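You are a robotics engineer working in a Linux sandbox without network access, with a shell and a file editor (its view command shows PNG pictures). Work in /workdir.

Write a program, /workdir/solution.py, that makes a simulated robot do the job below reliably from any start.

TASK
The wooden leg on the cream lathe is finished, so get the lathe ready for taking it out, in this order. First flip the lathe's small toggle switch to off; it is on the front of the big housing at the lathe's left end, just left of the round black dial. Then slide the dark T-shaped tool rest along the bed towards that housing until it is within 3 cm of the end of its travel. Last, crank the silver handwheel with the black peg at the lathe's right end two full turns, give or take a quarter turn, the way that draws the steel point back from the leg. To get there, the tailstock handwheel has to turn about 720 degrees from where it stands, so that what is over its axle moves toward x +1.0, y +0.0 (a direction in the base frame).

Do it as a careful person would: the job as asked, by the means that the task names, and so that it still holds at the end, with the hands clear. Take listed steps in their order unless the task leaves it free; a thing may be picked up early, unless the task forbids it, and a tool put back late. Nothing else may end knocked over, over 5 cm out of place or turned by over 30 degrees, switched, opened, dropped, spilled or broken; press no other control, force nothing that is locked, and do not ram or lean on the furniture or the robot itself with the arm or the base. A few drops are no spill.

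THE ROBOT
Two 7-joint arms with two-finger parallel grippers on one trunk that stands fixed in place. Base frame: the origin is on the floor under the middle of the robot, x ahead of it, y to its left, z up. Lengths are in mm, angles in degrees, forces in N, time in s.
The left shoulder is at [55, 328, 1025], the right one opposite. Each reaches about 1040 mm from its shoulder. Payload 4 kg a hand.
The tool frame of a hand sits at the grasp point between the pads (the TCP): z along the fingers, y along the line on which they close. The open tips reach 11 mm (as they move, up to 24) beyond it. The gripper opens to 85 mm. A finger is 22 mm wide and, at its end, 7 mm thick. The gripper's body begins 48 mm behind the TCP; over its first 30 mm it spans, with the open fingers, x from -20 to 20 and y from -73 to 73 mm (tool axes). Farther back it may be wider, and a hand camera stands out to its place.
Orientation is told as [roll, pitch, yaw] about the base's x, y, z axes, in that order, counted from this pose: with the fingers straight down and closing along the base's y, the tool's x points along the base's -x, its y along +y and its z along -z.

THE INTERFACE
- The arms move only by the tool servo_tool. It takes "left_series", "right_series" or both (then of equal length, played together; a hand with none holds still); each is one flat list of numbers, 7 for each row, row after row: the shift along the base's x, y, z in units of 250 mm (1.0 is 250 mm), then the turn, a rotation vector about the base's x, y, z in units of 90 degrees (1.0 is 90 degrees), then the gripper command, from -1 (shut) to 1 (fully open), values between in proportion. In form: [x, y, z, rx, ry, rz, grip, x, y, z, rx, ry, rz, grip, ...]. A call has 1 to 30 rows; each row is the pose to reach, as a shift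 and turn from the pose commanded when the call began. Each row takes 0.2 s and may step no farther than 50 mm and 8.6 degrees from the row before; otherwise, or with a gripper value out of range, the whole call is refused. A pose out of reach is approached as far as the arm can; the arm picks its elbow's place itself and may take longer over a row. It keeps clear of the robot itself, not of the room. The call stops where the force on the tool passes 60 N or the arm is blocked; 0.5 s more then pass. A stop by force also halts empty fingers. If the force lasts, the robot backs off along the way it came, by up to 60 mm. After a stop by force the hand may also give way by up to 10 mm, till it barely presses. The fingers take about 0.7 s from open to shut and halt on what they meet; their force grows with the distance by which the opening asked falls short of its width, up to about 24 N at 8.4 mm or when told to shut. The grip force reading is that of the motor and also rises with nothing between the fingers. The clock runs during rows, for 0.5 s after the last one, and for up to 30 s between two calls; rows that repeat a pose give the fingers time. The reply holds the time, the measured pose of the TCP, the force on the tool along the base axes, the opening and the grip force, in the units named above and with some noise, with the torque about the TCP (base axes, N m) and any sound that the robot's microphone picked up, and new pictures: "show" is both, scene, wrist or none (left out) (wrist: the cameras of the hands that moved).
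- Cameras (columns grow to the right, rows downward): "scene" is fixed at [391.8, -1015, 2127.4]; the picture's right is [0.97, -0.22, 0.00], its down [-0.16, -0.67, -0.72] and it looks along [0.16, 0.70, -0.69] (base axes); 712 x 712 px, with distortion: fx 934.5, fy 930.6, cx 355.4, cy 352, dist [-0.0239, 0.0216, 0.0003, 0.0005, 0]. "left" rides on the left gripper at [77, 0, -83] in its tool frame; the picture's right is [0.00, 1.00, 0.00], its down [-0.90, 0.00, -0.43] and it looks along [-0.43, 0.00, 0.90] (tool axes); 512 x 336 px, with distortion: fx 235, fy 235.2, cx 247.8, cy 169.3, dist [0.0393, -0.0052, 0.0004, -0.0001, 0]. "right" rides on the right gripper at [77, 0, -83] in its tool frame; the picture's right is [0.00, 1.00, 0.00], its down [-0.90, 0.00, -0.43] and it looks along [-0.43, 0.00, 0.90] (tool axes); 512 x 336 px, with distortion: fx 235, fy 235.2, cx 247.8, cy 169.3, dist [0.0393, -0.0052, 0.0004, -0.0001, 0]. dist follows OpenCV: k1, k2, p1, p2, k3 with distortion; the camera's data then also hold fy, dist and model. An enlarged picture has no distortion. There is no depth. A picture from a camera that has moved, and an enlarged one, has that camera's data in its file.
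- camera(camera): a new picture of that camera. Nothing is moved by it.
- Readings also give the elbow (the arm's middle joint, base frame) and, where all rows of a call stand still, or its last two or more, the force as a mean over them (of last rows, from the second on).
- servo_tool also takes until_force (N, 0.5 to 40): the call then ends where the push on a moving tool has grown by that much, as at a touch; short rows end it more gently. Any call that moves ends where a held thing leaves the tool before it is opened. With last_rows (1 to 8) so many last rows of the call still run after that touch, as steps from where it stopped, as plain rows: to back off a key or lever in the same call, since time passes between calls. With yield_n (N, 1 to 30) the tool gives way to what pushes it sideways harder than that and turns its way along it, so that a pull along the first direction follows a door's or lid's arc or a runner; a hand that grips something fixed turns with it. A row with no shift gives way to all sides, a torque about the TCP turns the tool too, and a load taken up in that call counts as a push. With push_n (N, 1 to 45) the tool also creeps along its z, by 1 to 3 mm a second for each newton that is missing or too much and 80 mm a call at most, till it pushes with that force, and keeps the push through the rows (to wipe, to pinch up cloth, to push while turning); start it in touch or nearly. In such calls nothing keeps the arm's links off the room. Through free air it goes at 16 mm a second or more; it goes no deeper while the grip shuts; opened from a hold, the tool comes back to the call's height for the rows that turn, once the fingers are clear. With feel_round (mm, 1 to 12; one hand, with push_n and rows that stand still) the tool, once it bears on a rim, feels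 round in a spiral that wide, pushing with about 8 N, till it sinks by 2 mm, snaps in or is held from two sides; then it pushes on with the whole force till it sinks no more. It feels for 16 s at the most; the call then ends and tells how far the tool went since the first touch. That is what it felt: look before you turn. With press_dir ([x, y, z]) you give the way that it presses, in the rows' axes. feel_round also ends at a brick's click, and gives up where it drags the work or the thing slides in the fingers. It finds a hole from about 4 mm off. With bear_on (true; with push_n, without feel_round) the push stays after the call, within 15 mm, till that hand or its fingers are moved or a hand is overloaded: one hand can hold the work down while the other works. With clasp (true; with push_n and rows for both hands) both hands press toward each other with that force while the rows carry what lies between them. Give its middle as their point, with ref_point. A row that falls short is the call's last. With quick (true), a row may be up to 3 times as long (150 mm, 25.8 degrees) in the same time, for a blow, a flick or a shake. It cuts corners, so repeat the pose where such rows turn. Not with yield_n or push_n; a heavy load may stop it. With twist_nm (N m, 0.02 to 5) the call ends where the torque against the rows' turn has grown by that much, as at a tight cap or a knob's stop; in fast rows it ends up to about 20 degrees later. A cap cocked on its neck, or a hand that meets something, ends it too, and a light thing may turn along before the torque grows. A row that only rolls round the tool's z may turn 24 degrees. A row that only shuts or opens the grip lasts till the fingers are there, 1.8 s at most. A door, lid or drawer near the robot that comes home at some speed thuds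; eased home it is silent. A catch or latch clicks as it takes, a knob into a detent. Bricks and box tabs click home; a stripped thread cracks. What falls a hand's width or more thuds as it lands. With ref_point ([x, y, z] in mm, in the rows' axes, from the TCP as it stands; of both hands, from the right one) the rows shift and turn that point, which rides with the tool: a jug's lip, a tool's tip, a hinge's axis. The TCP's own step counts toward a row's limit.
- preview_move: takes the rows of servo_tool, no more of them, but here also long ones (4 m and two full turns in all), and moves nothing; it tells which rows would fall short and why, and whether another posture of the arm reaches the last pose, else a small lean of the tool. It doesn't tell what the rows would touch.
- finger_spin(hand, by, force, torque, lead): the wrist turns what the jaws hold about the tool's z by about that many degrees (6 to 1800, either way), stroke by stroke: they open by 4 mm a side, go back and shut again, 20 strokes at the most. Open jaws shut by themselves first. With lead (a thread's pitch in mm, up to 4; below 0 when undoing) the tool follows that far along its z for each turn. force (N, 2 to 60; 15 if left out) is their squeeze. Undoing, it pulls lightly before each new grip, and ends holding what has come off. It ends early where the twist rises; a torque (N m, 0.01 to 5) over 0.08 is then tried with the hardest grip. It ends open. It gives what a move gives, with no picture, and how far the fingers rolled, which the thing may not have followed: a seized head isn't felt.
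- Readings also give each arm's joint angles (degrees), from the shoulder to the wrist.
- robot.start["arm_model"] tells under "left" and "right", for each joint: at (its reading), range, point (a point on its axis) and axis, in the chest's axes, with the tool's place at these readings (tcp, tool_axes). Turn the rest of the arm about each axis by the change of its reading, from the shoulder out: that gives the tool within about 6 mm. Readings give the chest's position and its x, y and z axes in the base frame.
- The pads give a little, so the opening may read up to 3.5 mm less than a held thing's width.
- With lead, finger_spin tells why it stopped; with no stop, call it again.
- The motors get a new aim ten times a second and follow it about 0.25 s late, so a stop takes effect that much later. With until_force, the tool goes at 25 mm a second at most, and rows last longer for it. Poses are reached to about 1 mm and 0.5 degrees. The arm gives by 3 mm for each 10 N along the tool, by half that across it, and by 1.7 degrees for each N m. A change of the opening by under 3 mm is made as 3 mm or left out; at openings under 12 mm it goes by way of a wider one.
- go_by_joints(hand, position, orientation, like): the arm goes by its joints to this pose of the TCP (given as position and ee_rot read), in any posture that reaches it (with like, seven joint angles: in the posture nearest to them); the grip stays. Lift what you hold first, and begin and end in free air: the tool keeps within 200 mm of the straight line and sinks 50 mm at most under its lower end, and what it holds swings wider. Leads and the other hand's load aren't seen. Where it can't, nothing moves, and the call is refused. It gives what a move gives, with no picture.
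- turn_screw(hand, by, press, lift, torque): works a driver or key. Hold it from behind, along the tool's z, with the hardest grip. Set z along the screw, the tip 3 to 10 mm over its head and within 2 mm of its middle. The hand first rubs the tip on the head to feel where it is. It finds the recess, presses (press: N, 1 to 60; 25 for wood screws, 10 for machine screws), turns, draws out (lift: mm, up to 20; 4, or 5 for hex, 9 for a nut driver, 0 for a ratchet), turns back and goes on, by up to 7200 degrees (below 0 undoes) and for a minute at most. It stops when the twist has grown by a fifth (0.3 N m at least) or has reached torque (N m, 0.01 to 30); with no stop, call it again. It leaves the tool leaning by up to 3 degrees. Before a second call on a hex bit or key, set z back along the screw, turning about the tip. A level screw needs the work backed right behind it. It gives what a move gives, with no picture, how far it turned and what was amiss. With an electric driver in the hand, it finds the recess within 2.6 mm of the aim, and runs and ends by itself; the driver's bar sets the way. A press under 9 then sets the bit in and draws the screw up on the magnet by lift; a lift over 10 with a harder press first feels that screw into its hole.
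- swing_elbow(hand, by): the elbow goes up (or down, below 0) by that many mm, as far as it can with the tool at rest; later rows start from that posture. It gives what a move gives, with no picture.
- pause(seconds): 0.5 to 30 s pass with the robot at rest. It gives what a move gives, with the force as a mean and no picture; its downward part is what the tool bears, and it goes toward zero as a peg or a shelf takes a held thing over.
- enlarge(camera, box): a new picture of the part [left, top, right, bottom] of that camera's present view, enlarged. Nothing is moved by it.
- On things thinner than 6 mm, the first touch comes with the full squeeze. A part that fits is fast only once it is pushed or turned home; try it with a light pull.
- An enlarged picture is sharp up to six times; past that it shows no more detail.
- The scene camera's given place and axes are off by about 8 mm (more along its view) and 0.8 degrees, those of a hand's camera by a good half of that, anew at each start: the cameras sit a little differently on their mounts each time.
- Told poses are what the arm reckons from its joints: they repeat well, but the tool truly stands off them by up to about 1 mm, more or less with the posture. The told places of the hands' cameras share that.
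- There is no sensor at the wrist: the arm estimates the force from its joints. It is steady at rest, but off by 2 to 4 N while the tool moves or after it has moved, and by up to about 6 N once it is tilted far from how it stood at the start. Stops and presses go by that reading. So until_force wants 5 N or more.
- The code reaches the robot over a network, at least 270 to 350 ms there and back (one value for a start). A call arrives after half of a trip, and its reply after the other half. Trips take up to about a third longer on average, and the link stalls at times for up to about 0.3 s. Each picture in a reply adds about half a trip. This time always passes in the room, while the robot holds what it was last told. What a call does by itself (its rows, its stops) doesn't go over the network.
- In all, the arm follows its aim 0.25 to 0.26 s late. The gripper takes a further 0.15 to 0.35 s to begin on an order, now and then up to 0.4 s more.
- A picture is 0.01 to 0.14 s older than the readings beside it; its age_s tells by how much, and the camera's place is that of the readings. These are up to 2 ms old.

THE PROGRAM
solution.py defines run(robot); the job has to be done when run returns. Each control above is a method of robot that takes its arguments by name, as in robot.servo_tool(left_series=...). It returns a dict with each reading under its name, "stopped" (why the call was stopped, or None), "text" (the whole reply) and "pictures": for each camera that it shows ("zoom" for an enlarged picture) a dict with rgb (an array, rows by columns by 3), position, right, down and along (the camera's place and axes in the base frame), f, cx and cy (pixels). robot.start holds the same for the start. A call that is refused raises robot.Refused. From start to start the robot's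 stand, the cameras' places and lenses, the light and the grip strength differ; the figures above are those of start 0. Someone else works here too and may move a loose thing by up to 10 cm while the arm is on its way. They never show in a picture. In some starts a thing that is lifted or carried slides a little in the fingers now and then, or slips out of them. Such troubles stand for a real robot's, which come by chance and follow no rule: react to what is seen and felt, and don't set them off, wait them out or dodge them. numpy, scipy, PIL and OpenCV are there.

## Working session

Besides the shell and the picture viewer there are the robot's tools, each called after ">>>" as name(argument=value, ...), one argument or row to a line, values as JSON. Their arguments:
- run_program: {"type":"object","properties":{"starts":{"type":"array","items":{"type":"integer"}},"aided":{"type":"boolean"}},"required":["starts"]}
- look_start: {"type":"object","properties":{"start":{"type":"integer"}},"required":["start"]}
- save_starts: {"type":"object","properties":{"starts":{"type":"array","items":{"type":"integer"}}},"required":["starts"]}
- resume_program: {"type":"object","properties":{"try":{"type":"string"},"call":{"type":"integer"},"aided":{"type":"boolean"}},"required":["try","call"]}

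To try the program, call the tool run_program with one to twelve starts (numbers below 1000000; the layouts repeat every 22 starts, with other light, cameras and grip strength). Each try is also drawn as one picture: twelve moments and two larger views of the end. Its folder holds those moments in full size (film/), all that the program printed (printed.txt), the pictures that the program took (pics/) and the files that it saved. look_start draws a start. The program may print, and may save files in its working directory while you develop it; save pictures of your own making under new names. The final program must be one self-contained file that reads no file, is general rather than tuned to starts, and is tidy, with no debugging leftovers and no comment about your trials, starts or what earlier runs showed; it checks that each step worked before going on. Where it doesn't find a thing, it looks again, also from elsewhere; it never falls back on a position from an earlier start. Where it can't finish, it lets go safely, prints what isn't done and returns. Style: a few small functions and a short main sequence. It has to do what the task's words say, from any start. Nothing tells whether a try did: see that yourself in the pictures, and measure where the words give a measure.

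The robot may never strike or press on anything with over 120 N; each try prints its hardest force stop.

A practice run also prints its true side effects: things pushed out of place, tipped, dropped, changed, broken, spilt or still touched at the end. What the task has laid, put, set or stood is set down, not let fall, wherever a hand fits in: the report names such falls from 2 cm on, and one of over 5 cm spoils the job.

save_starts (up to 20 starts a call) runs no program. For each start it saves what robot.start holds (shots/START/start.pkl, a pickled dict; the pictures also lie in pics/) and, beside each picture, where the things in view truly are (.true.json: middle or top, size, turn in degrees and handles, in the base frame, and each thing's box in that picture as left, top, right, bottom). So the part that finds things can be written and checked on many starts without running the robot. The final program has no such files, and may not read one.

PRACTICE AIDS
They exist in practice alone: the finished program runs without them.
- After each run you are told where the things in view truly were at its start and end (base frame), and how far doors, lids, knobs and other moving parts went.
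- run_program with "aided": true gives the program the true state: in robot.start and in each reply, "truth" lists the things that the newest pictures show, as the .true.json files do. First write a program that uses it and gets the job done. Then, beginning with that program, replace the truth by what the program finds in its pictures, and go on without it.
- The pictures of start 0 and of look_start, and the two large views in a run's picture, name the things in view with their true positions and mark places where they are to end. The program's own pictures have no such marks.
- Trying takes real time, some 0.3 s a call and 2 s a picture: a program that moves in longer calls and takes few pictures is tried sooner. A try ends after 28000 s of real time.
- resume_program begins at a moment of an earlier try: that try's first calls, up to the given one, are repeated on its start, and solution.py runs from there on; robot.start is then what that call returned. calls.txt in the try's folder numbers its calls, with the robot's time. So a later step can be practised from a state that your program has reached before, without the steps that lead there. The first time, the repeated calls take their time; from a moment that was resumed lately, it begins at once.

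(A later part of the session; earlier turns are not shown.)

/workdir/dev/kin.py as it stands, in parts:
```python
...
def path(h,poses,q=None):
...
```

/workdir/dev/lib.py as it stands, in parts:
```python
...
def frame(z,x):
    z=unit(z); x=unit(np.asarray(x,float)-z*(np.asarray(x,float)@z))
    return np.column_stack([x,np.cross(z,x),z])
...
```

View /workdir/pics/a.png

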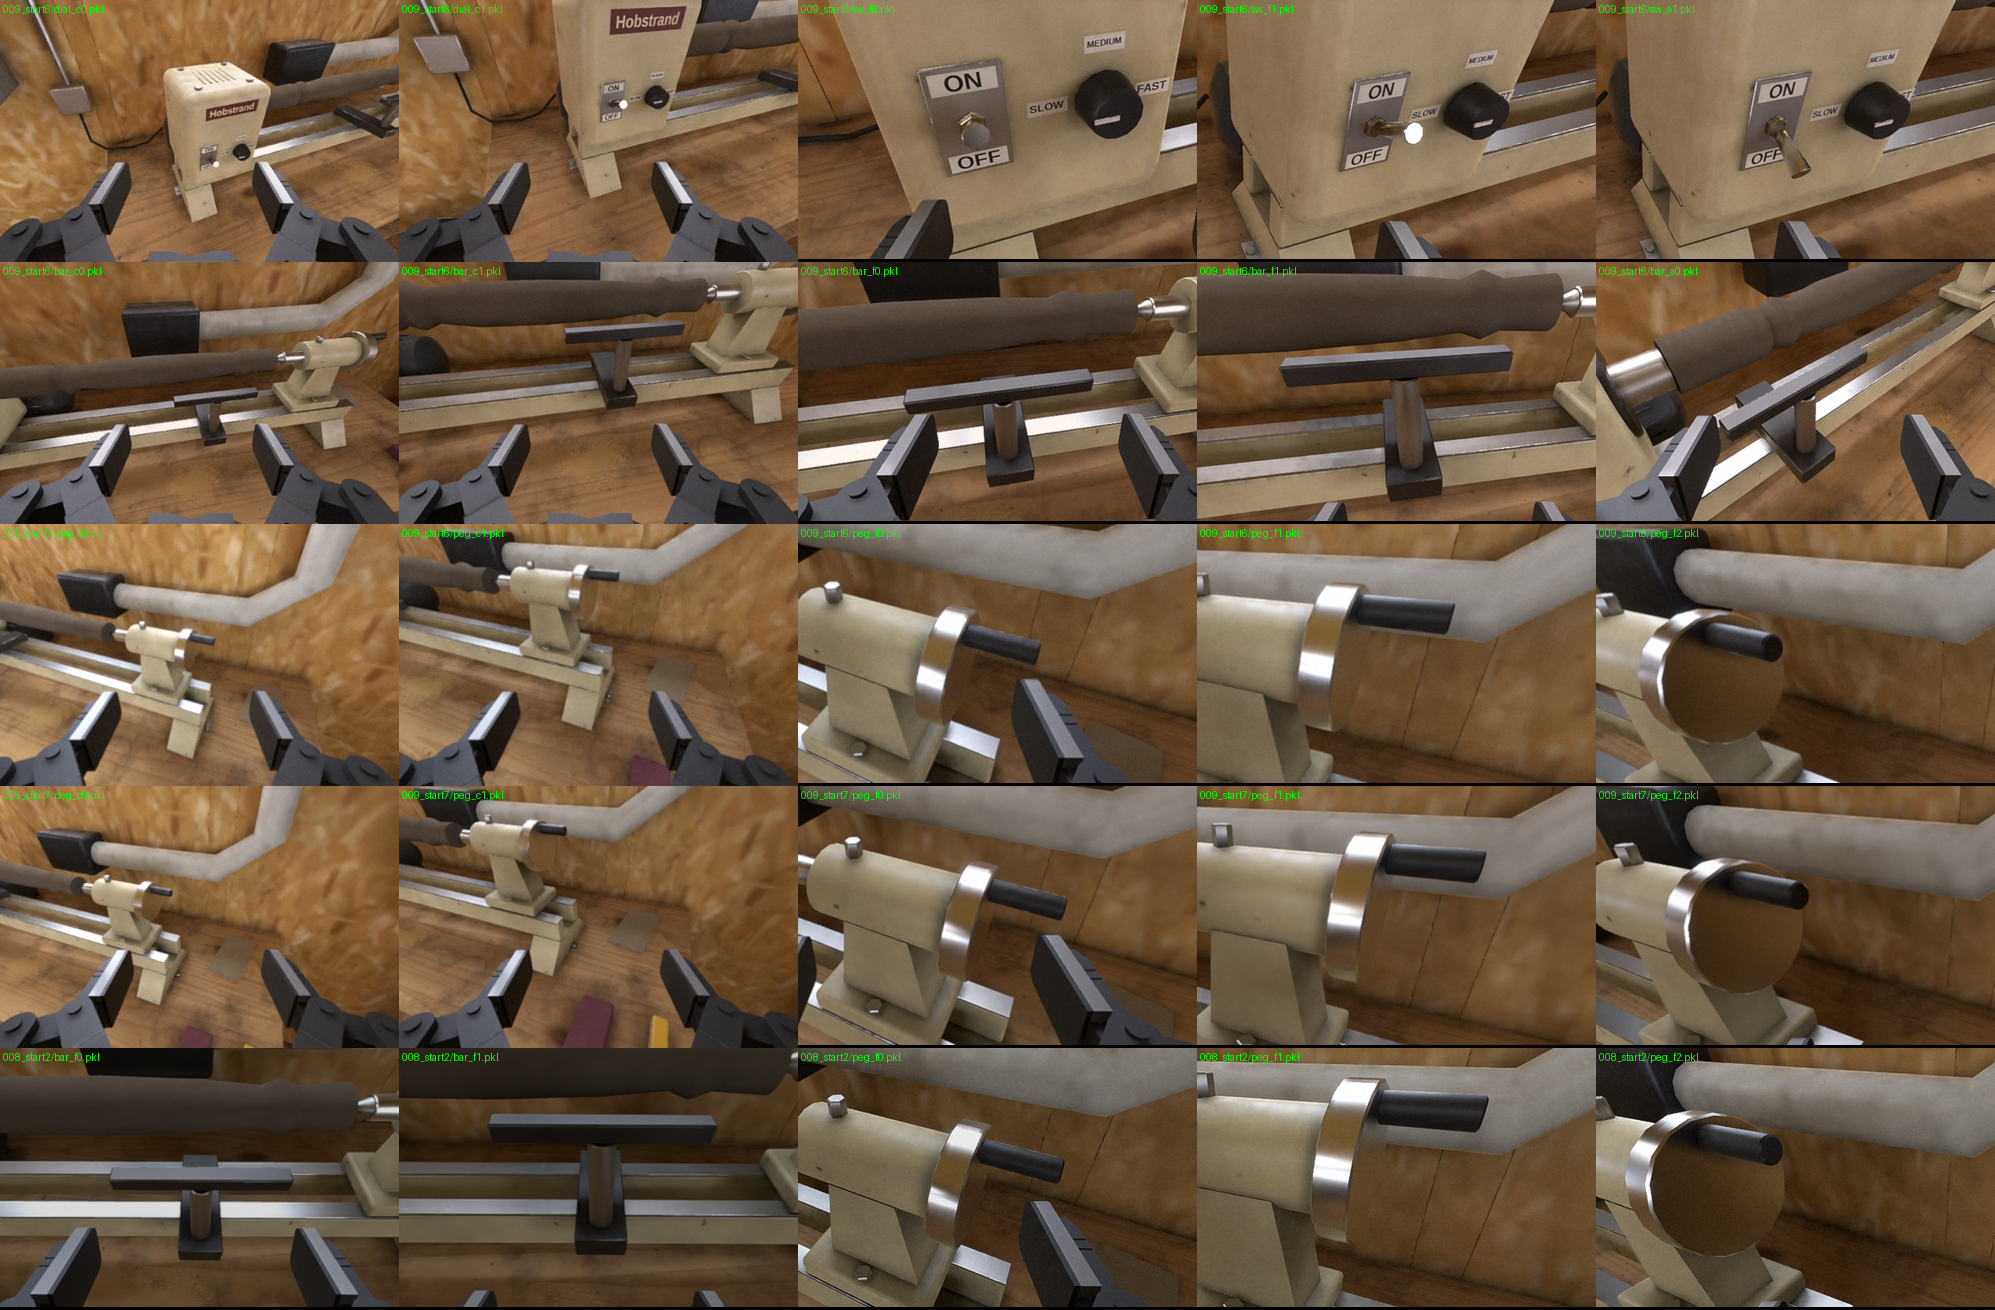

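```bash
cd /workdir/dev; cat > vis.py <<'EOF'
from collections import namedtuple
from itertools import product

import cv2
import numpy as np

X, Y, Z = np.eye(3)

Shape = namedtuple("Shape", "name length thickness")
DIAL = Shape("round black dial", (22, 50), (22, 50))
BAR = Shape("tool rest", (100, 260), (6, 35))
PEG = Shape("black peg", (35, 85), (9, 24))
Part = namedtuple("Part", "middle length thickness")


def project(picture, points):
    """Pixel columns and rows of points given in the base frame."""
    rays = points - picture["position"]
    depth = np.maximum(rays @ picture["along"], 1.0)
    u, v = rays @ picture["right"] / depth, rays @ picture["down"] / depth
    k1, k2 = picture.get("dist", (0.0, 0.0))[:2]
    r2 = np.minimum(u * u + v * v, 3.0)
    scale = picture["f"] * (1 + k1 * r2 + k2 * r2 * r2)
    return picture["cx"] + scale * u, picture["cy"] + scale * v


def patch(middle, across, half_width, half_height, cell=1.0):
    """A grid of points on an upright plane; its columns run along `across`, its rows downward."""
    down, side = np.mgrid[-half_height:half_height:cell, -half_width:half_width:cell]
    return middle + side[..., None] * across - down[..., None] * Z


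def sample(picture, points):
    """The picture's colours at a grid of points; black where it doesn't show them."""
    columns, rows = project(picture, points)
    return cv2.remap(picture["rgb"].astype(np.float32), columns.astype(np.float32),
                     rows.astype(np.float32), cv2.INTER_LINEAR)


def blobs(mask):
    """Left, top, width, height and area of each connected region."""
    return cv2.connectedComponentsWithStats(mask, connectivity=4)[2][1:]


def dark_bands(picture, points, shape):
    """Dark, colourless regions lying along the bed, as (left end, right end, height, contrast)."""
    colours = cv2.GaussianBlur(sample(picture, points), (0, 0), 0.8)
    red, blue = colours[..., 0], colours[..., 2]
    shade = red + 1.5 * np.maximum(red - blue, 0)
    found = []
    for level in np.median(shade[shade > 0]) * np.geomspace(0.15, 0.9, 14):
        mask = cv2.morphologyEx(np.uint8(shade < level), cv2.MORPH_CLOSE, np.ones((3, 3)))
        mask = cv2.morphologyEx(mask, cv2.MORPH_OPEN, np.ones((3, shape.length[0] * 6 // 10 | 1)))
        for left, top, width, height, area in blobs(mask):
            if min(left, top) < 5 or area < 0.6 * width * height or width > 2 * shape.length[1]:
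                continue
            inner = shade[top:top + height, left:left + width]
            outer = shade[top - 5:top + height + 5, left - 5:left + width + 5]
            around = (outer.sum() - inner.sum()) / (outer.size - inner.size)
            inside = np.median(inner)
            ends = points[top, [left, left + width - 1]] - Z * (height - 1) / 2
            found.append((*ends, height, (around - inside) / (around + inside)))
    return found


def triangulate(pictures, bands):
    """The part that two bands would be, seen from two heights, and how far their ends disagree."""
    eyes = np.array([picture["position"] for picture in pictures])
    rays = np.array([band[:2] for band in bands]) - eyes[:, None]
    scales = np.linalg.lstsq(np.column_stack([rays[0, 0], -rays[1, 0]])[::2], (eyes[1] - eyes[0])[::2], rcond=None)[0]
    ends = eyes[:, None] + rays * scales[:, None, None]
    facing = rays[:, 0, 0] / np.hypot(rays[:, 0, 0], rays[:, 0, 2])
    thickness = np.mean([band[2] for band in bands] * scales * facing)
    length = np.mean(ends[:, 0, 1] - ends[:, 1, 1])
    return Part(ends.mean(axis=(0, 1)), length, thickness), np.abs(ends[0] - ends[1]).max()


def find_part(pictures, near, shape, reach):
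    """The dark part of this shape that both pictures show within reach of a point, or None."""
    points = patch(near, -Y, reach + shape.length[1], 200)
    matches = []
    for bands in product(*(dark_bands(picture, points, shape) for picture in pictures)):
        part, misfit = triangulate(pictures, bands)
        if (misfit < 6 and np.linalg.norm(part.middle - near) < reach
                and shape.length[0] < part.length < shape.length[1]
                and shape.thickness[0] < part.thickness < shape.thickness[1]):
            matches.append((min(band[3] for band in bands), part))
    if not matches:
        return None
    find_part.all = matches
    middles = np.array([part.middle for _, part in matches])
    close = np.linalg.norm(middles[:, None] - middles, axis=2) < 8
    votes = close @ np.array([contrast for contrast, _ in matches]) ** 2
    agreeing = [part for (_, part), agrees in zip(matches, close[votes.argmax()]) if agrees]
    return Part(*(np.median(values, axis=0) for values in zip(*agreeing)))
EOF
cat > t1.py <<'EOF'
import glob,pickle,sys,time,os
from vis import *
np.set_printoptions(suppress=True,precision=1,linewidth=200)
ld=lambda d,n: pickle.load(open(f'{d}/{n}.pkl','rb'))
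for name,shape,tags,reach in [('dial',DIAL,['dial_c0','dial_c1'],300),('bar',BAR,['bar_c0','bar_c1'],300),('bar',BAR,['bar_f0','bar_f1'],60),('bar2',BAR,['bar_a0','bar_a1'],60),('peg',PEG,['peg_c0','peg_c1'],300),('peg',PEG,['peg_f0','peg_f1'],60)]:
  print(tags)
  for d in sorted(glob.glob('/workdir/runs/0*')):
    if not os.path.exists(f'{d}/{tags[1]}.pkl') or not os.path.exists(f'{d}/{tags[0]}.pkl'): continue
    T=ld(d,'truth'); tru={'dial':T['sw']+[-7,-70,0],'bar':T['post']+[0,0,45],'bar2':T['post']+[0,300,45],'peg':T['hub']+[0,-40,32]}[name]
    near=np.array([700,tru[1]+30,1040.]) if reach>100 else tru+[3,4,-3]
    t=time.time(); p=find_part([ld(d,x) for x in tags],near,shape,reach)
    if p is None: print('  ',d[-10:],None); continue
    m=np.array([q.middle for _,q in find_part.all]); far=np.linalg.norm(m-p.middle,axis=1)>25; c=np.array([q for q,_ in find_part.all])
    print('  ',d[-10:],p.middle-tru,'len %.1f th %.1f'%p[1:],'n',(~far).sum(),'c %.2f'%c[~far].max(),'others',far.sum(),np.round(c[far].max(),2) if far.any() else '','%.2fs'%(time.time()-t))
EOF
python3 t1.py
```

```text
['dial_c0', 'dial_c1']
   007_start1 [-9.8 -3.4 12.7] len 33.7 th 32.0 n 81 c 0.62 others 48 0.54 0.56s
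   008_start2 [ 2.6  2.9 -0.3] len 29.0 th 30.0 n 80 c 0.59 others 13 0.33 0.38s
   008_start3 [14.6  2.5 -3.2] len 34.6 th 30.5 n 80 c 0.54 others 6 0.15 0.30s
   008_start4 [ 1.3  5.8 -1. ] len 32.5 th 30.5 n 81 c 0.56 others 60 0.5 0.46s
   009_start5 [-0.2  2.9  1.6] len 40.4 th 32.4 n 73 c 0.54 others 11 0.16 0.39s
   009_start6 [ 6.8  1.  -4. ] len 45.1 th 33.1 n 62 c 0.54 others 11 0.2 0.49s
   009_start7 [-6.  -0.2  3.6] len 36.5 th 31.9 n 79 c 0.59 others 8 0.17 0.36s
['bar_c0', 'bar_c1']
   007_start1 None
   008_start2 [-5.3  2.3  5.1] len 156.5 th 9.2 n 36 c 0.40 others 1 0.31 0.27s
   008_start3 [5.4 2.4 6.9] len 157.6 th 9.2 n 36 c 0.39 others 0  0.28s
   008_start4 [-6.   6.4  6.9] len 157.1 th 9.2 n 36 c 0.40 others 0  0.26s
   009_start5 [-6.5  2.7  8.8] len 156.3 th 11.4 n 48 c 0.42 others 0  0.26s
   009_start6 [0.6 2.  2.6] len 155.9 th 11.5 n 42 c 0.40 others 0  0.28s
   009_start7 [-12.3  -0.3  12. ] len 156.8 th 11.6 n 53 c 0.45 others 0  0.34s
['bar_f0', 'bar_f1']
   007_start1 [-12.2  -1.8  15.1] len 157.3 th 12.1 n 49 c 0.48 others 0  0.19s
   008_start2 [-5.4  1.3  5.7] len 157.0 th 10.5 n 42 c 0.45 others 0  0.12s
   008_start3 [2.3 2.5 8.9] len 156.8 th 10.8 n 36 c 0.41 others 0  0.12s
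   008_start4 [-7.2  5.   7.4] len 156.5 th 11.0 n 48 c 0.46 others 0  0.12s
   009_start5 [-5.1  1.5  8.5] len 157.7 th 11.8 n 49 c 0.45 others 0  0.13s
   009_start6 [0.6 0.8 2. ] len 156.3 th 11.6 n 42 c 0.42 others 0  0.13s
   009_start7 [-11.8  -1.   10.6] len 157.5 th 11.7 n 56 c 0.43 others 0  0.13s
['bar_a0', 'bar_a1']
   007_start1 [-13.5  -1.5  16.2] len 156.6 th 11.6 n 30 c 0.44 others 0  0.14s
   008_start2 [-5.5  1.8  6.1] len 157.0 th 9.4 n 30 c 0.44 others 0  0.13s
   008_start3 [2.2 2.5 9. ] len 157.1 th 10.1 n 12 c 0.37 others 0  0.13s
   008_start4 [ -8.1 -23.1   9.1] len 155.4 th 8.5 n 6 c 0.39 others 0  0.12s
   009_start6 [-0.9  0.1  2.4] len 157.2 th 10.6 n 17 c 0.39 others 0  0.14s
   009_start7 None
['peg_c0', 'peg_c1']
   007_start1 [-9.7  0.3  6.1] len 49.9 th 12.2 n 66 c 0.52 others 10 0.24 0.30s
   008_start2 [-1.5  8.1  5. ] len 47.8 th 12.3 n 63 c 0.50 others 12 0.21 0.31s
   008_start3 [-8.4 -0.   0.8] len 45.6 th 13.7 n 67 c 0.53 others 11 0.18 0.26s
   008_start4 [10.   6.1 -3.4] len 51.4 th 12.3 n 47 c 0.45 others 4 0.25 0.27s
   009_start6 [-1.8 13.3 -1.4] len 54.4 th 12.2 n 41 c 0.44 others 0  0.44s
   009_start7 [ 5.9  9.5 -1. ] len 62.1 th 13.1 n 28 c 0.46 others 2 0.09 0.41s
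['peg_f0', 'peg_f1']
   007_start1 None
   008_start2 [-5.4  7.8  3.4] len 52.0 th 12.6 n 81 c 0.54 others 0  0.09s
   008_start3 [-6.4  0.2 -2.3] len 50.9 th 12.6 n 56 c 0.56 others 0  0.07s
   008_start4 [ 7.5  9.2 -2.4] len 51.7 th 13.0 n 74 c 0.53 others 0  0.08s
   009_start6 [-2.1 11.7 -2.8] len 52.0 th 11.8 n 53 c 0.54 others 0  0.08s
   009_start7 [ 3.9  4.5 -0.8] len 50.7 th 12.9 n 77 c 0.53 others 0  0.10s
```

```bash
cd /workdir/dev; cat > t2.py <<'EOF'
import pickle,numpy as np,cv2
from vis import *
from scipy.spatial.transform import Rotation as Rot
R0=np.diag([-1.,1,-1])
tiles=[]
for s,h in [(0,'left'),(0,'right'),(3,'left'),(7,'left')]:
    d=pickle.load(open(f'/workdir/shots/{s}/start.pkl','rb')); p=d['pictures'][h]
    R=Rot.from_euler('xyz',d[h+'_ee_rot'],degrees=True).as_matrix()@R0; t=np.array(d[h+'_position'])
    print(np.round(R.T@(p['position']-t),1),np.round(R.T@p['along'],3),p['f'],p['fy'],p['cx'],p['cy'],p['dist'])
    im=cv2.resize(np.uint8(255*(p['rgb']/255.)**.7)[190:336,70:440],None,fx=2.7,fy=2.7,interpolation=cv2.INTER_CUBIC)
    for sg in (1,-1):
        for x in (11,-11):
            for y in (42.5,49.5):
                for z in (11,-26.5):
                    u,v=project(p,t+R@np.array([x,sg*y,z])); cv2.circle(im,(int((u-70+.5)*2.7),int((v-190+.5)*2.7)),2,(0,255,0),-1)
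    tiles.append(im)
cv2.imwrite('/workdir/pics/a.png',np.vstack([np.hstack(tiles[:2]),np.hstack(tiles[2:])])[...,::-1])
EOF
python3 t2.py
```

```text
[ 76.9  -0.5 -82.7] [-0.43  -0.001  0.903] 235.0 235.2 247.8 169.3 [ 0.0393 -0.0052  0.0004 -0.0001  0.    ]
[ 76.6   0.4 -83.5] [-0.429 -0.001  0.903] 235.0 235.2 247.8 169.3 [ 0.0393 -0.0052  0.0004 -0.0001  0.    ]
[ 78.2   0.2 -82.4] [-0.431  0.001  0.902] 235.0 235.2 247.8 169.3 [ 0.0393 -0.0052  0.0004 -0.0001  0.    ]
[ 77.7  -0.1 -83.2] [-0.429  0.     0.903] 235.0 235.2 247.8 169.3 [ 0.0393 -0.0052  0.0004 -0.0001  0.    ]
```

View /workdir/pics/a.png

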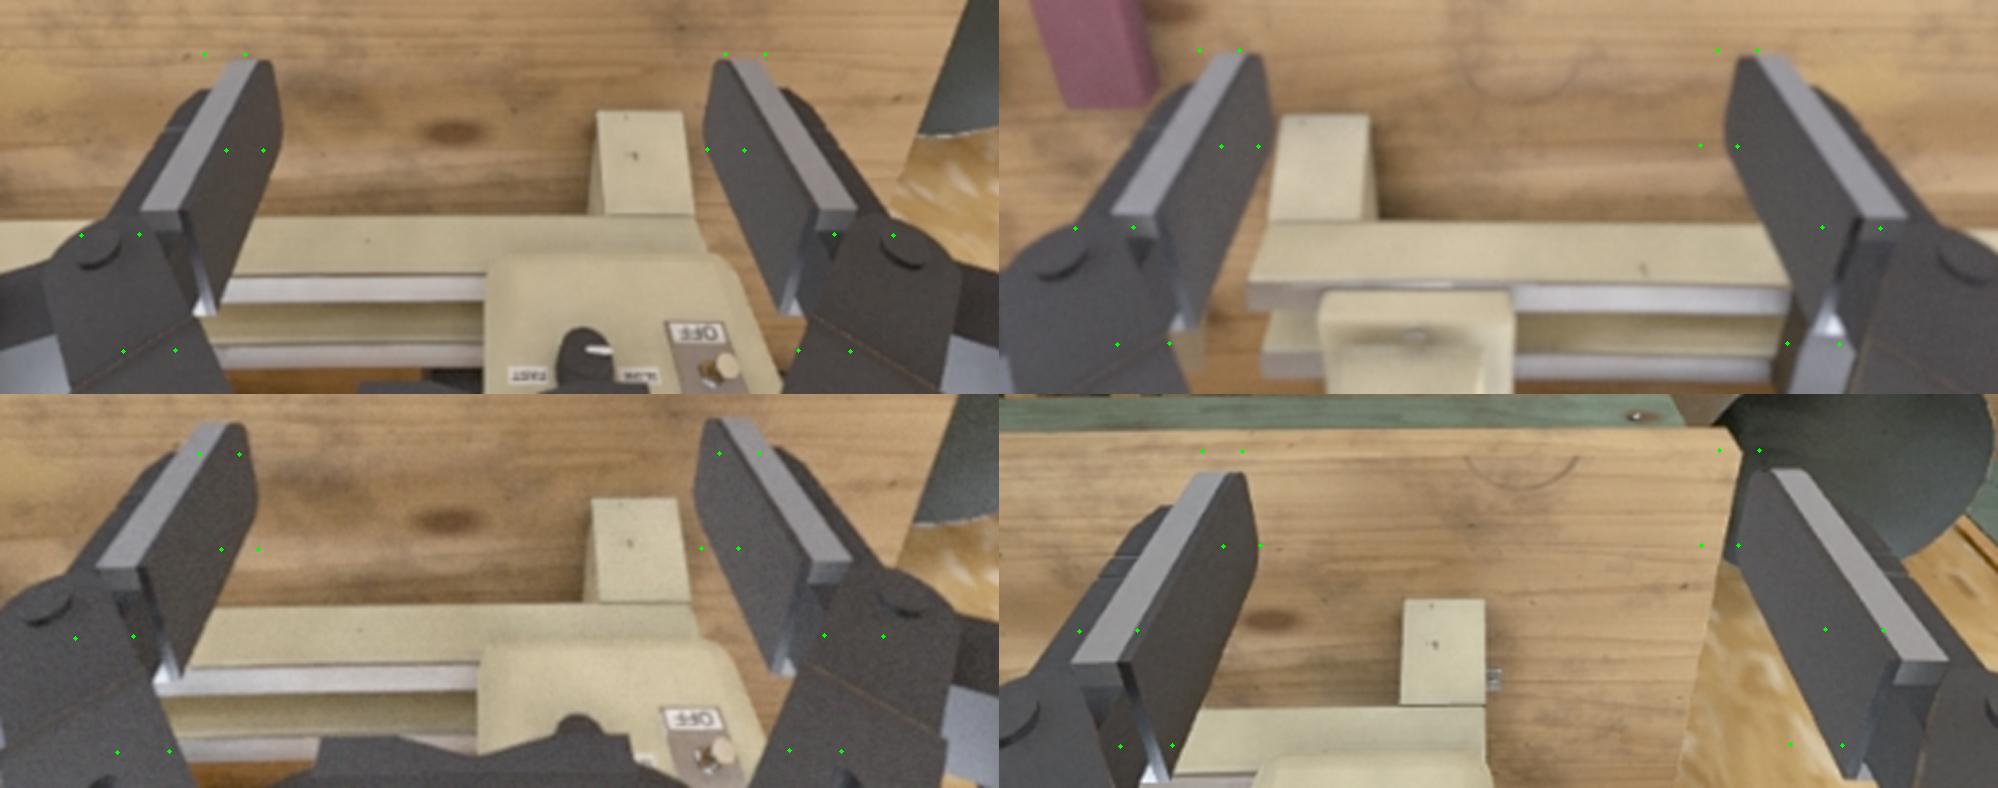

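```bash
cd /workdir/dev; cat >> vis.py <<'EOF'


def edge_strength(pictures, points, steps):
    """For each row of outline points, how much the colour changes over the small steps across it."""
    changes = [sample(picture, points + steps) - sample(picture, points - steps) for picture in pictures]
    return np.sqrt(np.linalg.norm(changes, axis=-1)).mean(axis=(0, 2))


def best_fit(score, guess, spans, step):
    """The parameters within the spans round a guess that score best: a coarse search, then a fine one."""
    for _ in range(2):
        offsets = np.array(list(product(*(np.arange(-span, span + 1e-6, step) for span in spans))))
        scores = np.concatenate([score(guess + chunk) for chunk in np.array_split(offsets, 20)])
        guess = guess + offsets[scores.argmax()]
        spans, step = np.minimum(spans, step), step / 4
    return guess, scores.max()


def pad_outline():
    """Points on the edges of the open finger pads and steps across them, in the tool frame."""
    edges = [((11, 43.5, -25), (11, 43.5, 6), Y), ((11, 49.5, -25), (11, 49.5, 6), Y),
             ((11, 44, -26.5), (11, 49, -26.5), Z), ((11, 44, 11), (11, 48, 11), Z),
             ((-6, 42.5, 11), (6, 42.5, 11), 2 * Z), ((-11, 42.5, -22), (-11, 42.5, 4), 2 * X)]
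    points = np.concatenate([np.linspace(start, end, 8) for start, end, _ in edges])
    steps = np.repeat([step for _, _, step in edges], 8, axis=0)
    return np.vstack([points, points * (1, -1, 1)]), np.vstack([steps, steps])


def mount_error(picture, place, axes):
    """How far from their true place the camera sees its own finger pads, in the tool frame."""
    points, steps = pad_outline()
    return best_fit(lambda shifts: edge_strength([picture], place + (points + shifts[:, None]) @ axes.T, steps @ axes.T),
                    np.zeros(3), (16, 16, 16), 1.25)
EOF
cat > t3.py <<'EOF'
import pickle,numpy as np,cv2,time,glob,os
from vis import *
from scipy.spatial.transform import Rotation as Rot
np.set_printoptions(suppress=True,precision=1,linewidth=200)
R0=np.diag([-1.,1,-1])
tiles=[];E=[]
for s in range(24):
  for h in ('left','right'):
    d=pickle.load(open(f'/workdir/shots/{s}/start.pkl','rb')); p=d['pictures'][h]
    R=Rot.from_euler('xyz',d[h+'_ee_rot'],degrees=True).as_matrix()@R0; t=np.array(d[h+'_position'])
    t0=time.time(); e,sc=mount_error(p,t,R); E.append(np.r_[e,sc])
    if s<4:
        im=cv2.resize(np.uint8(255*(p['rgb']/255.)**.7)[190:336,70:440],None,fx=2.7,fy=2.7,interpolation=cv2.INTER_CUBIC)
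        for u,v in zip(*project(p,t+(pad_outline()[0]+e)@R.T)): cv2.circle(im,(int((u-70+.5)*2.7),int((v-190+.5)*2.7)),1,(0,255,0),-1)
        tiles.append(im)
E=np.array(E); print(E.T); print(E.mean(0),E.std(0),time.time()-t0)
cv2.imwrite('/workdir/pics/a.png',np.vstack([np.hstack(tiles[i:i+2]) for i in (0,4,6)])[...,::-1])
for d in sorted(glob.glob('/workdir/runs/0*')):
  for tags in (['dial_c0','dial_c1','bar_c0','bar_c1'],['peg_c0','peg_c1']):
    P=[pickle.load(open(f'{d}/{t}.pkl','rb')) for t in tags if os.path.exists(f'{d}/{t}.pkl')]
    if P: print(d[-10:],*[np.r_[mount_error(p,p['tcp'],p['R'])] for p in P])
EOF
python3 t3.py
```

```text
[[ -4.4   1.5   8.4   2.4   0.9   2.8   4.9  -2.6   0.6  -0.1   1.2   2.4  -2.2  -1.6   3.1  -0.4   4.6   2.8  -0.4   1.2   5.2  -6.3  -1.6   1.8   2.8  -2.2  -1.    6.8  -0.7   2.1   2.4   4.
   -2.2  -3.8   0.6  -1.9   4.    5.2   4.3  -1.6   3.4   4.   -0.7   2.4   5.9  -1.9  -3.2  -2.9]
 [  1.8   3.7  -0.1   3.1  -1.9  -4.8  -0.7   1.2  -5.1  -1.9  -1.3   0.6  -0.4  -6.    3.1   2.4   6.5   0.2   6.5  -4.1   1.5   2.4  -4.1   0.2   1.5   1.2  -1.    3.4   3.1   1.2   1.5  -1.6
    2.4  -0.4   3.7  -0.7  -1.9  -4.1  -1.6  -2.2   0.2   2.1   1.5   3.4  -1.6   1.2   0.6  -5.7]
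 [  7.4   0.6  -7.9 -12.9   2.1  -3.8   6.8  -5.1  -1.3   6.5  -0.7   6.8   8.7   1.2  -6.9   2.8  -2.6  -3.5   1.5   2.4  -6.9   1.5  -1.    0.2   4.9   1.8   0.9  -8.5   5.9  -4.4  -2.6  -1.9
    0.2   3.7   9.9   0.9 -11.3   4.9  -2.2  -7.9  -1.9 -14.1  -3.8  -6.    0.6  -3.8   7.8   3.1]
 [  8.6   8.7  10.2   8.8   7.8   9.1   8.7   8.2   9.3   9.1   9.7   9.5   9.2   9.3   9.6   9.1   9.3   9.7   8.4   8.7   9.4   8.5   9.2   9.4   9.1   8.5   9.5   8.4   9.3   9.1   9.2   8.8
    9.5   9.5   9.    9.6   9.2   8.6   9.    9.3   9.4   9.1   9.5   8.4   9.9   8.9   9.6   8.9]]
[ 1.   0.2 -0.6  9.1] [3.2 2.9 5.6 0.5] 0.4066946506500244
007_start1 [ 6.2 -0.1 -8.2 10.9] [ 7.1 -0.7 -8.2 10.5] [ 6.5 -1.  -7.6 11. ] [ 6.8 -0.1 -7.9 10. ]
007_start1 [  2.4   4.6 -11.6  10.7] [  1.8   4.3 -12.2   9.8]
008_start2 [-0.4 -1.6  2.8 10.6] [-0.1 -1.6  1.8  9.1] [-0.7 -1.   3.1 11.4] [-1.  -1.9  3.1  9.2]
008_start2 [ 3.4 -4.4 -2.6 11.3] [ 4.  -4.1 -2.9 10.5]
008_start3 [ 4.3 -1.   7.4 10.2] [ 4.  -1.6  6.8  9.2] [ 5.2 -1.6  7.1 10.7] [ 4.6 -2.6  7.1  9.5]
008_start3 [-2.9  1.8 -4.8 10.2] [-2.6  2.4 -5.4  9.2]
008_start4 [ 0.2 -3.5 -0.7 10.9] [ 0.6 -3.8 -1.9  9.5] [ 0.9 -3.2 -0.1 11.9] [-0.1 -3.2 -0.4 10.3]
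008_start4 [ 0.2 -2.9  8.1 11.1] [ 1.2 -2.6  7.8 10.2]
009_start5 [ 1.2 -1.6 -0.7 11.4] [ 0.9 -1.3 -0.1 10.3] [ 1.2 -3.5  0.9 10.9] [ 1.5 -3.2  0.6 10.4]
009_start6 [-4.1 -1.6  8.7 10.8] [-3.8 -1.   8.4 10.8] [-3.8 -1.3  9.3 11. ] [-3.5 -1.6  8.7 10. ]
009_start6 [-1.3 -5.4  1.5 11.3] [-2.6 -5.4  1.5 10.5]
009_start7 [ 1.2  3.7 -6.6 11.2] [ 1.8  3.4 -6.9 10.4] [ 2.1  3.1 -5.7 12. ] [ 1.8  2.4 -6.3 10.2]
009_start7 [-0.4  3.4  3.1 10.4] [-1.   2.8  3.4 10.5]
```

View /workdir/pics/a.png

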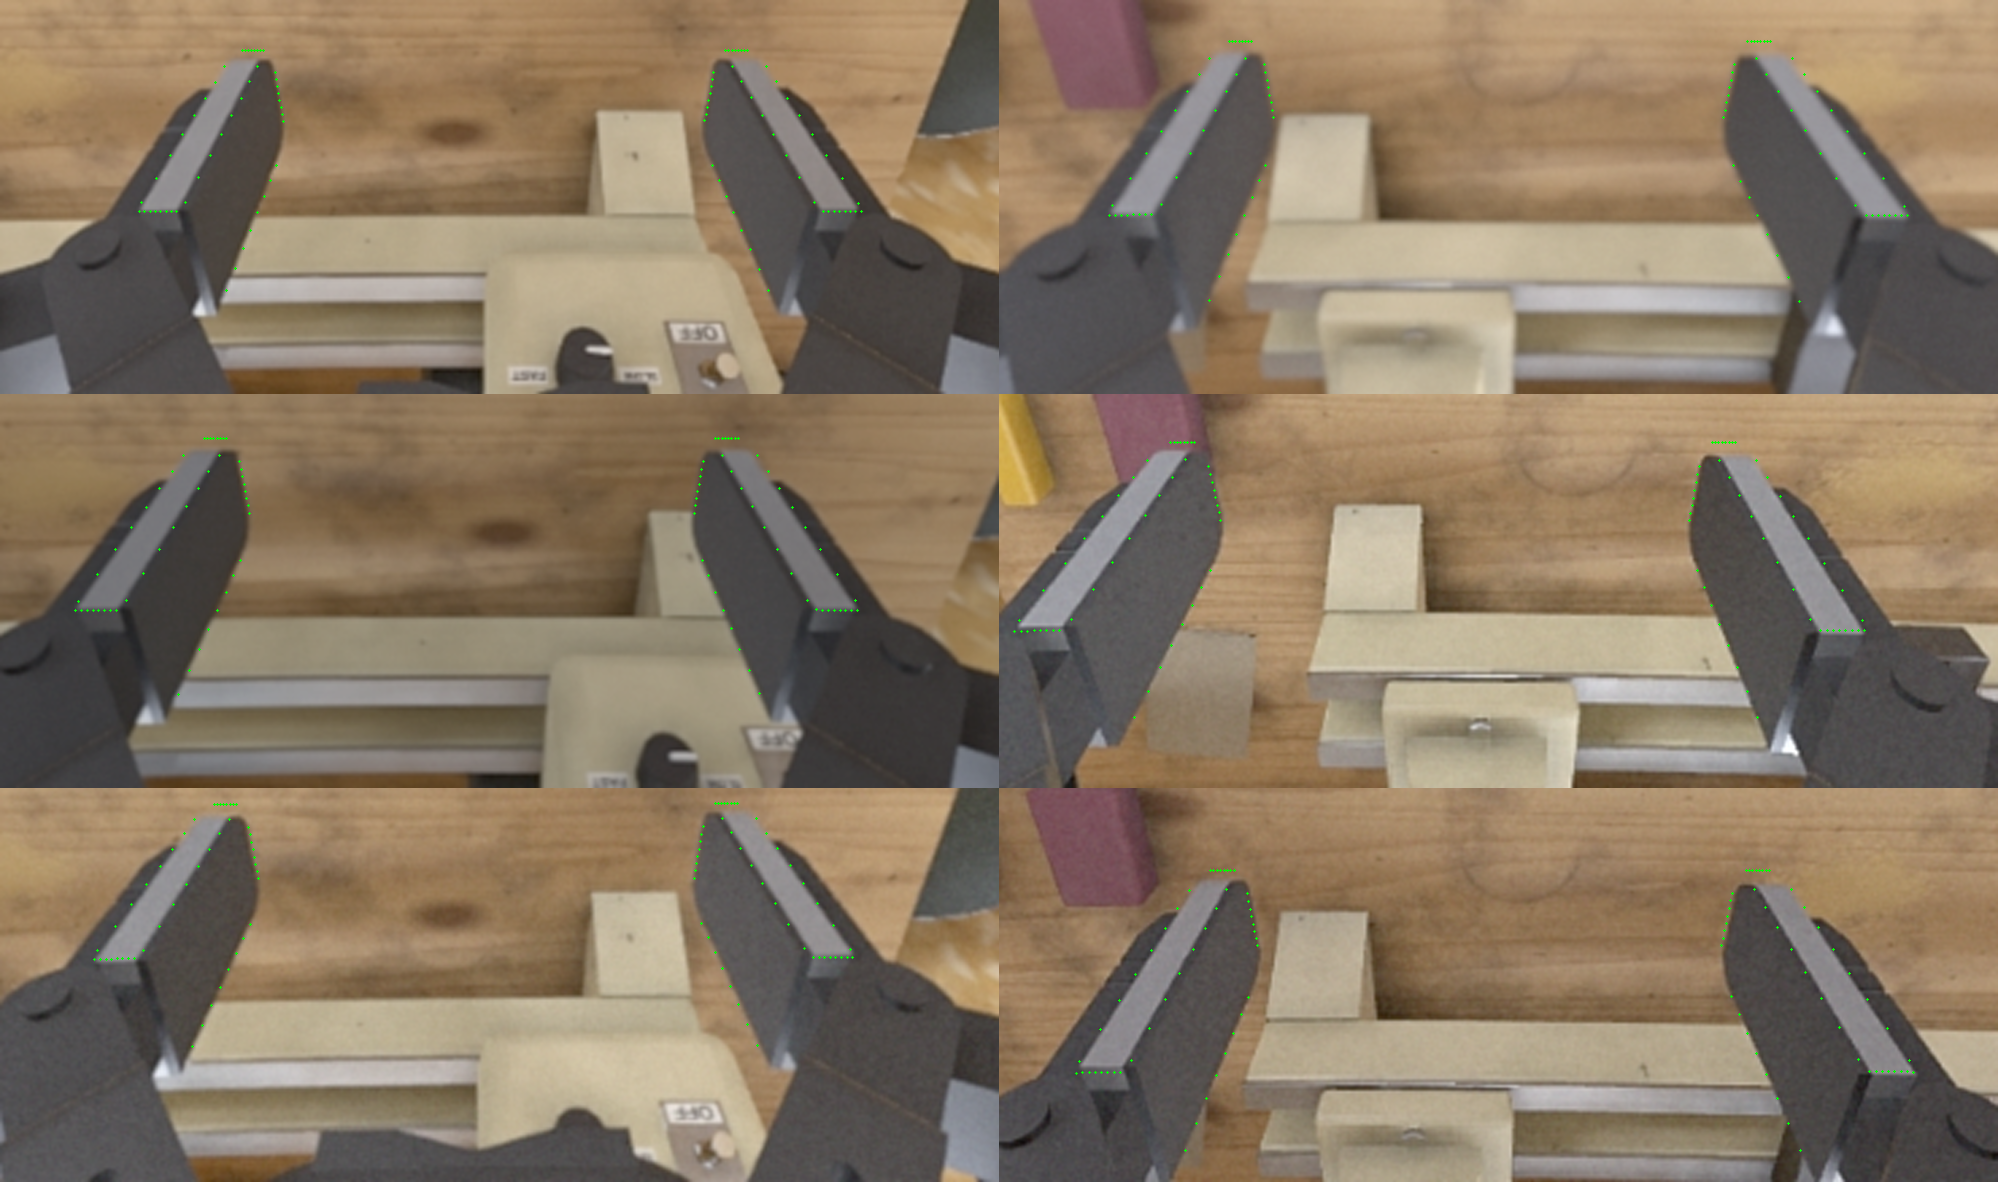

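```bash
cd /workdir/dev; python3 - <<'EOF'
s=open('vis.py').read()
s=s.replace("((11, 44, 11), (11, 48, 11), Z)","((11, 44, 7.5), (11, 48, 7.5), Z)").replace("(16, 16, 16), 1.25","(14, 14, 22), 1.25")
s+='''

def face_depth(pictures, dial):
    """The point of the housing's face behind the dial: where two views of its lettering agree."""
    def agreement(depth):
        points = patch(dial + depth * X + 55 * Y, -Y, 35, 30, 0.5)
        greys = [sample(picture, points).mean(axis=2) for picture in pictures]
        details = [cv2.GaussianBlur(g, (0, 0), 1.5) - cv2.GaussianBlur(g, (0, 0), 6) for g in greys]
        return np.corrcoef([detail.ravel() for detail in details])[0, 1]
    depths = np.arange(-10, 35, 0.5)
    scores = [agreement(depth) for depth in depths]
    return dial + depths[np.argmax(scores)] * X, max(scores)


def find_plate(picture, face):
    side = np.linspace(-1, 1, 16)[:, None]
    outline = np.vstack([side * Y + Z, side * Y - Z, side * Z + Y, side * Z - Y])
    steps = np.repeat([Z, Z, Y, Y], len(side), axis=0)
    def score(fits):
        middles = face + fits[:, [0]] * Y + fits[:, [1]] * Z
        sizes = fits[:, [2]] * Y + fits[:, [3]] * Z
        return edge_strength([picture], middles[:, None] + sizes[:, None] * outline, steps)
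    fit, strength = best_fit(score, np.array([70.0, 0, 17, 27]), (35, 15, 5, 7), 1.0)
    return face + fit[0] * Y + fit[1] * Z, fit[2:], strength


def find_hub(pictures, peg):
    turn = np.linspace(0, 2 * np.pi, 48, endpoint=False)[:, None]
    ring = np.sin(turn) * X + np.cos(turn) * Z
    root = peg.middle + Y * peg.length / 2
    def score(fits):
        return edge_strength(pictures, root + fits[:, None, :3] + fits[:, None, 3:] * ring, 1.5 * ring)
    fit, strength = best_fit(score, np.array([0.0, 0, 0, 48]), (46, 4, 46, 14), 2.0)
    return root + fit[:3], fit[3], strength
'''
open('vis.py','w').write(s)
EOF
cat > t4.py <<'EOF'
import glob,pickle,sys,time,os
from vis import *
np.set_printoptions(suppress=True,precision=1,linewidth=200)
ld=lambda d,n: pickle.load(open(f'{d}/{n}.pkl','rb'))
out={k:[] for k in 'dial plate bar peg hub'.split()}
for d in sorted(glob.glob('/workdir/runs/0*')):
    if not os.path.exists(f'{d}/dial_c0.pkl'): continue
    T=ld(d,'truth')
    def get(tags,cal):
        P=[ld(d,t) for t in tags]
        for p in P: p['position']=p['position']-p['R']@cal
        return P
    p=ld(d,'dial_c0'); cal=mount_error(p,p['tcp'],p['R'])[0]
    dial=find_part(get(['dial_c0','dial_c1'],cal),np.array([700,480,1040.]),DIAL,300)
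    out['dial'].append((d[-10:],dial.middle-T['sw']-[-7,-70,0]))
    P=get(['sw_f0','sw_f1'],cal); face,sc=face_depth(P,dial.middle); t=time.time(); pl,size,st=find_plate(P[0],face)
    out['plate'].append((d[-10:],pl-T['sw'],size,'%.2f %.1f'%(sc,st),'%.1fs'%(time.time()-t)))
    bar=find_part(get(['bar_f0','bar_f1'],cal),T['post']+[0,0,45],BAR,60); out['bar'].append((d[-10:],bar.middle-T['post']))
    if not os.path.exists(f'{d}/peg_c0.pkl') or '007' in d: continue
    p=ld(d,'peg_c0'); cal=mount_error(p,p['tcp'],p['R'])[0]
    P=get(['peg_f0','peg_f1','peg_f2'],cal); peg=find_part(P[:2],T['hub']+[0,-40,32],PEG,60); out['peg'].append((d[-10:],peg.middle-T['hub']))
    t=time.time(); hub,r,st=find_hub(P,peg); h2,r2,s2=find_hub(P[2:],peg)
    out['hub'].append((d[-10:],hub-T['hub'],r,'%.1f'%st,'rel',peg.middle-hub,'only f2',h2-T['hub'],r2,'%.1f %.1fs'%(s2,time.time()-t)))
for k,v in out.items():
    print(k)
    for l in v: print('   ',*l)
EOF
python3 t4.py
```

```text
dial
    007_start1 [-4.3 -3.1  2.7]
    008_start2 [ 0.6  1.4 -0.3]
    008_start3 [ 6.6  0.9 -5.1]
    008_start4 [-0.9  1.9  0.7]
    009_start5 [ 0.1  0.9 -0.7]
    009_start6 [-0.6  1.9  1.6]
    009_start7 [0.9 1.3 1.2]
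plate
    007_start1 [ 0.7 -7.6 15. ] [12.2 33.5] 0.34 8.2 8.7s
    008_start2 [ 2.1 -0.3 -1.6] [14.8 28.8] 0.69 7.6 8.0s
    008_start3 [ 1.6 -1.1 -0.4] [12.8 28.8] 0.29 7.9 6.8s
    008_start4 [ 2.1  1.2 -1. ] [14.8 28.8] 0.63 7.7 7.3s
    009_start5 [1.1 0.2 0. ] [14.5 28.2] 0.37 7.7 6.4s
    009_start6 [ 1.4 -2.8 -5.4] [11.8 23. ] 0.63 7.7 6.8s
    009_start7 [1.9 4.3 0.5] [11.  28.8] 0.58 8.3 10.7s
bar
    007_start1 [-6.5 -1.7 51.4]
    008_start2 [-7.1 -0.2 51.3]
    008_start3 [-6.6  1.4 52.9]
    008_start4 [-7.   1.8 52.1]
    009_start5 [-5.7  0.1 52.1]
    009_start6 [-7.2  0.4 53. ]
    009_start7 [-5.2  1.2 52.5]
peg
    008_start2 [ -1.7 -35.6  32. ]
    008_start3 [ -2.4 -35.9  31.6]
    008_start4 [  0.9 -36.7  30.5]
    009_start6 [ -0.9 -33.5  30.4]
    009_start7 [ -0.9 -34.   31.7]
hub
    008_start2 [  1.8 -12.2   0.5] 44.5 6.1 rel [ -3.5 -23.4  31.5] only f2 [  2.8 -10.2   1. ] 44.0 8.3 6.0s
    008_start3 [  1.1 -12.5   0.6] 45.5 5.9 rel [ -3.5 -23.4  31. ] only f2 [  3.6 -11.    0.6] 44.5 8.2 6.2s
    008_start4 [  2.9 -12.8  -1. ] 44.0 6.0 rel [ -2.  -23.8  31.5] only f2 [  4.4 -12.8   0. ] 44.5 7.9 6.3s
    009_start6 [  1.1 -11.1  -0.1] 44.5 6.3 rel [ -2.  -22.4  30.5] only f2 [ 2.1 -9.6 -0.6] 44.5 8.1 6.1s
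    009_start7 [-36.4  -6.5  31.2] 34.5 5.6 rel [ 35.5 -27.5   0.5] only f2 [  0.6 -10.   -0.3] 44.0 7.9 6.5s
```

```bash
cd /workdir/dev; python3 - <<'EOF'
s=open('vis.py').read()
s=s[:s.index('def face_depth')]+'''def find_plate(pictures, dial):
    along = np.linspace(-1, 1, 16)[:, None]
    outline = np.vstack([along * Y + Z, along * Y - Z, along * Z + Y, along * Z - Y]) * (0, 15, 28)
    steps = np.repeat([Z, Z, Y, Y], len(along), axis=0)
    return best_fit(lambda middles: edge_strength(pictures, middles[:, None] + outline, steps),
                    dial + (10, 70, 0), (18, 36, 18), 1.5)


def lever_marks(picture, plate):
    tips = [plate - 27 * X + side * 12 * Z for side in (1, -1)]
    return [sample(picture, patch(tip, -Y, 6, 5, 0.5)).std(axis=(0, 1)).mean() for tip in tips]


def find_hub(picture, peg):
    turn = np.linspace(0, 2 * np.pi, 64, endpoint=False)[:, None]
    ring = np.sin(turn) * X + np.cos(turn) * Z
    root = peg.middle + Y * peg.length / 2
    def score(fits):
        s = edge_strength([picture], root + fits[:, None, :3] + fits[:, None, 3:] * ring, 1.5 * ring)
        find_hub.log.append(np.c_[fits, s])
        return s
    find_hub.log = []
    fit, strength = best_fit(score, np.array([0.0, 0, 0, 48]), (46, 0, 46, 14), 2.0)
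    return root + fit[:3], fit[3], strength
'''
open('vis.py','w').write(s)
s=open('t4.py').read()
s=s.replace("face,sc=face_depth(P,dial.middle); t=time.time(); pl,size,st=find_plate(P[0],face)","t=time.time(); pl,st=find_plate(P,dial.middle); t=time.time()-t; null=find_plate(P,dial.middle+[0,-100,40])[1]; A=get(['sw_a1'],cal)[0]; tiles+=[mark(P[1],pl),mark(A,pl)]")
s=s.replace("size,'%.2f %.1f'%(sc,st),'%.1fs'%(time.time()-t)","'%.1f null %.1f'%(st,null),'%.1fs'%t,np.array(lever_marks(P[1],pl)),np.array(lever_marks(A,pl))")
s=s.replace("hub,r,st=find_hub(P,peg); h2,r2,s2=find_hub(P[2:],peg)","hub,r,st=find_hub(P[2],peg); g=np.vstack(find_hub.log); b=g[g[:,4].argmax()]; s2=g[np.linalg.norm(g[:,:3]-b[:3],axis=1)>6]; s2=s2[s2[:,4].argmax()]")
s=s.replace("'only f2',h2-T['hub'],r2,'%.1f %.1fs'%(s2,time.time()-t)","'second',s2,'%.1fs'%(time.time()-t)")
s=s.replace("out={","""tiles=[]
def mark(p,pl):
    im=p['rgb'].copy()
    for side in (1,-1):
        g=patch(pl-27*X+side*12*Z,-Y,6,5,.5); q=np.stack(project(p,g[[0,0,-1,-1],[0,-1,-1,0]]),1); cv2.polylines(im,[np.int32(q)],True,(0,255,0))
    u,v=map(int,project(p,pl)); return np.pad(im,((100,100),(100,100),(0,0)))[v+10:v+230,u+30:u+230]
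out={""")
s+="cv2.imwrite('/workdir/pics/a.png',np.vstack([np.hstack(tiles[::2]),np.hstack(tiles[1::2])])[...,::-1])\n"
open('t4.py','w').write(s)
EOF
python3 t4.py | sed -n '9,16p;31,40p'
```

```text
plate
    007_start1 [-0.2 -1.6  0.5] 7.1 null 3.6 0.7s [69.8  1.4] [18.4 25.2]
    008_start2 [ 0.6 -0.1 -0.3] 6.9 null 3.6 0.7s [53.5  0.9] [ 3.9 14.8]
    008_start3 [2.1 0.9 0.1] 7.0 null 5.4 0.7s [74.9  2.2] [ 9.  20.1]
    008_start4 [0.2 1.2 1.1] 7.2 null 3.7 0.7s [54.2  1.3] [ 3.6 17.5]
    009_start5 [0.4 0.6 0. ] 7.3 null 6.1 0.7s [77.2  1.7] [ 5.6 16.6]
    009_start6 [0.5 0.4 0.8] 7.7 null 5.5 0.7s [74.1  1.8] [ 3.4 19.1]
    009_start7 [1.3 0.9 0.8] 7.8 null 5.9 0.7s [72.4  2.1] [ 7.1 24.4]
hub
    008_start2 [ 4.3 -9.7  1. ] 45.0 8.2 rel [ -6.  -25.9  31. ] second [  0.   0. -26.  38.   7.] 0.5s
    008_start3 [  3.6 -10.5   0.6] 44.5 7.8 rel [ -6.  -25.4  31. ] second [ -6.    0.  -22.   40.    6.9] 0.4s
    008_start4 [  5.9 -10.8  -1. ] 45.0 7.8 rel [ -5.  -25.8  31.5] second [ -4.    0.  -24.   34.    6.9] 0.5s
    009_start6 [ 3.1 -7.6 -1.6] 45.0 8.1 rel [ -4.  -25.9  32. ] second [ -8.    0.  -24.   42.    7.1] 0.4s
    009_start7 [ 2.1 -8.5 -0.8] 44.5 7.7 rel [ -3.  -25.5  32.5] second [ -4.    0.  -24.   34.    6.5] 0.5s
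```

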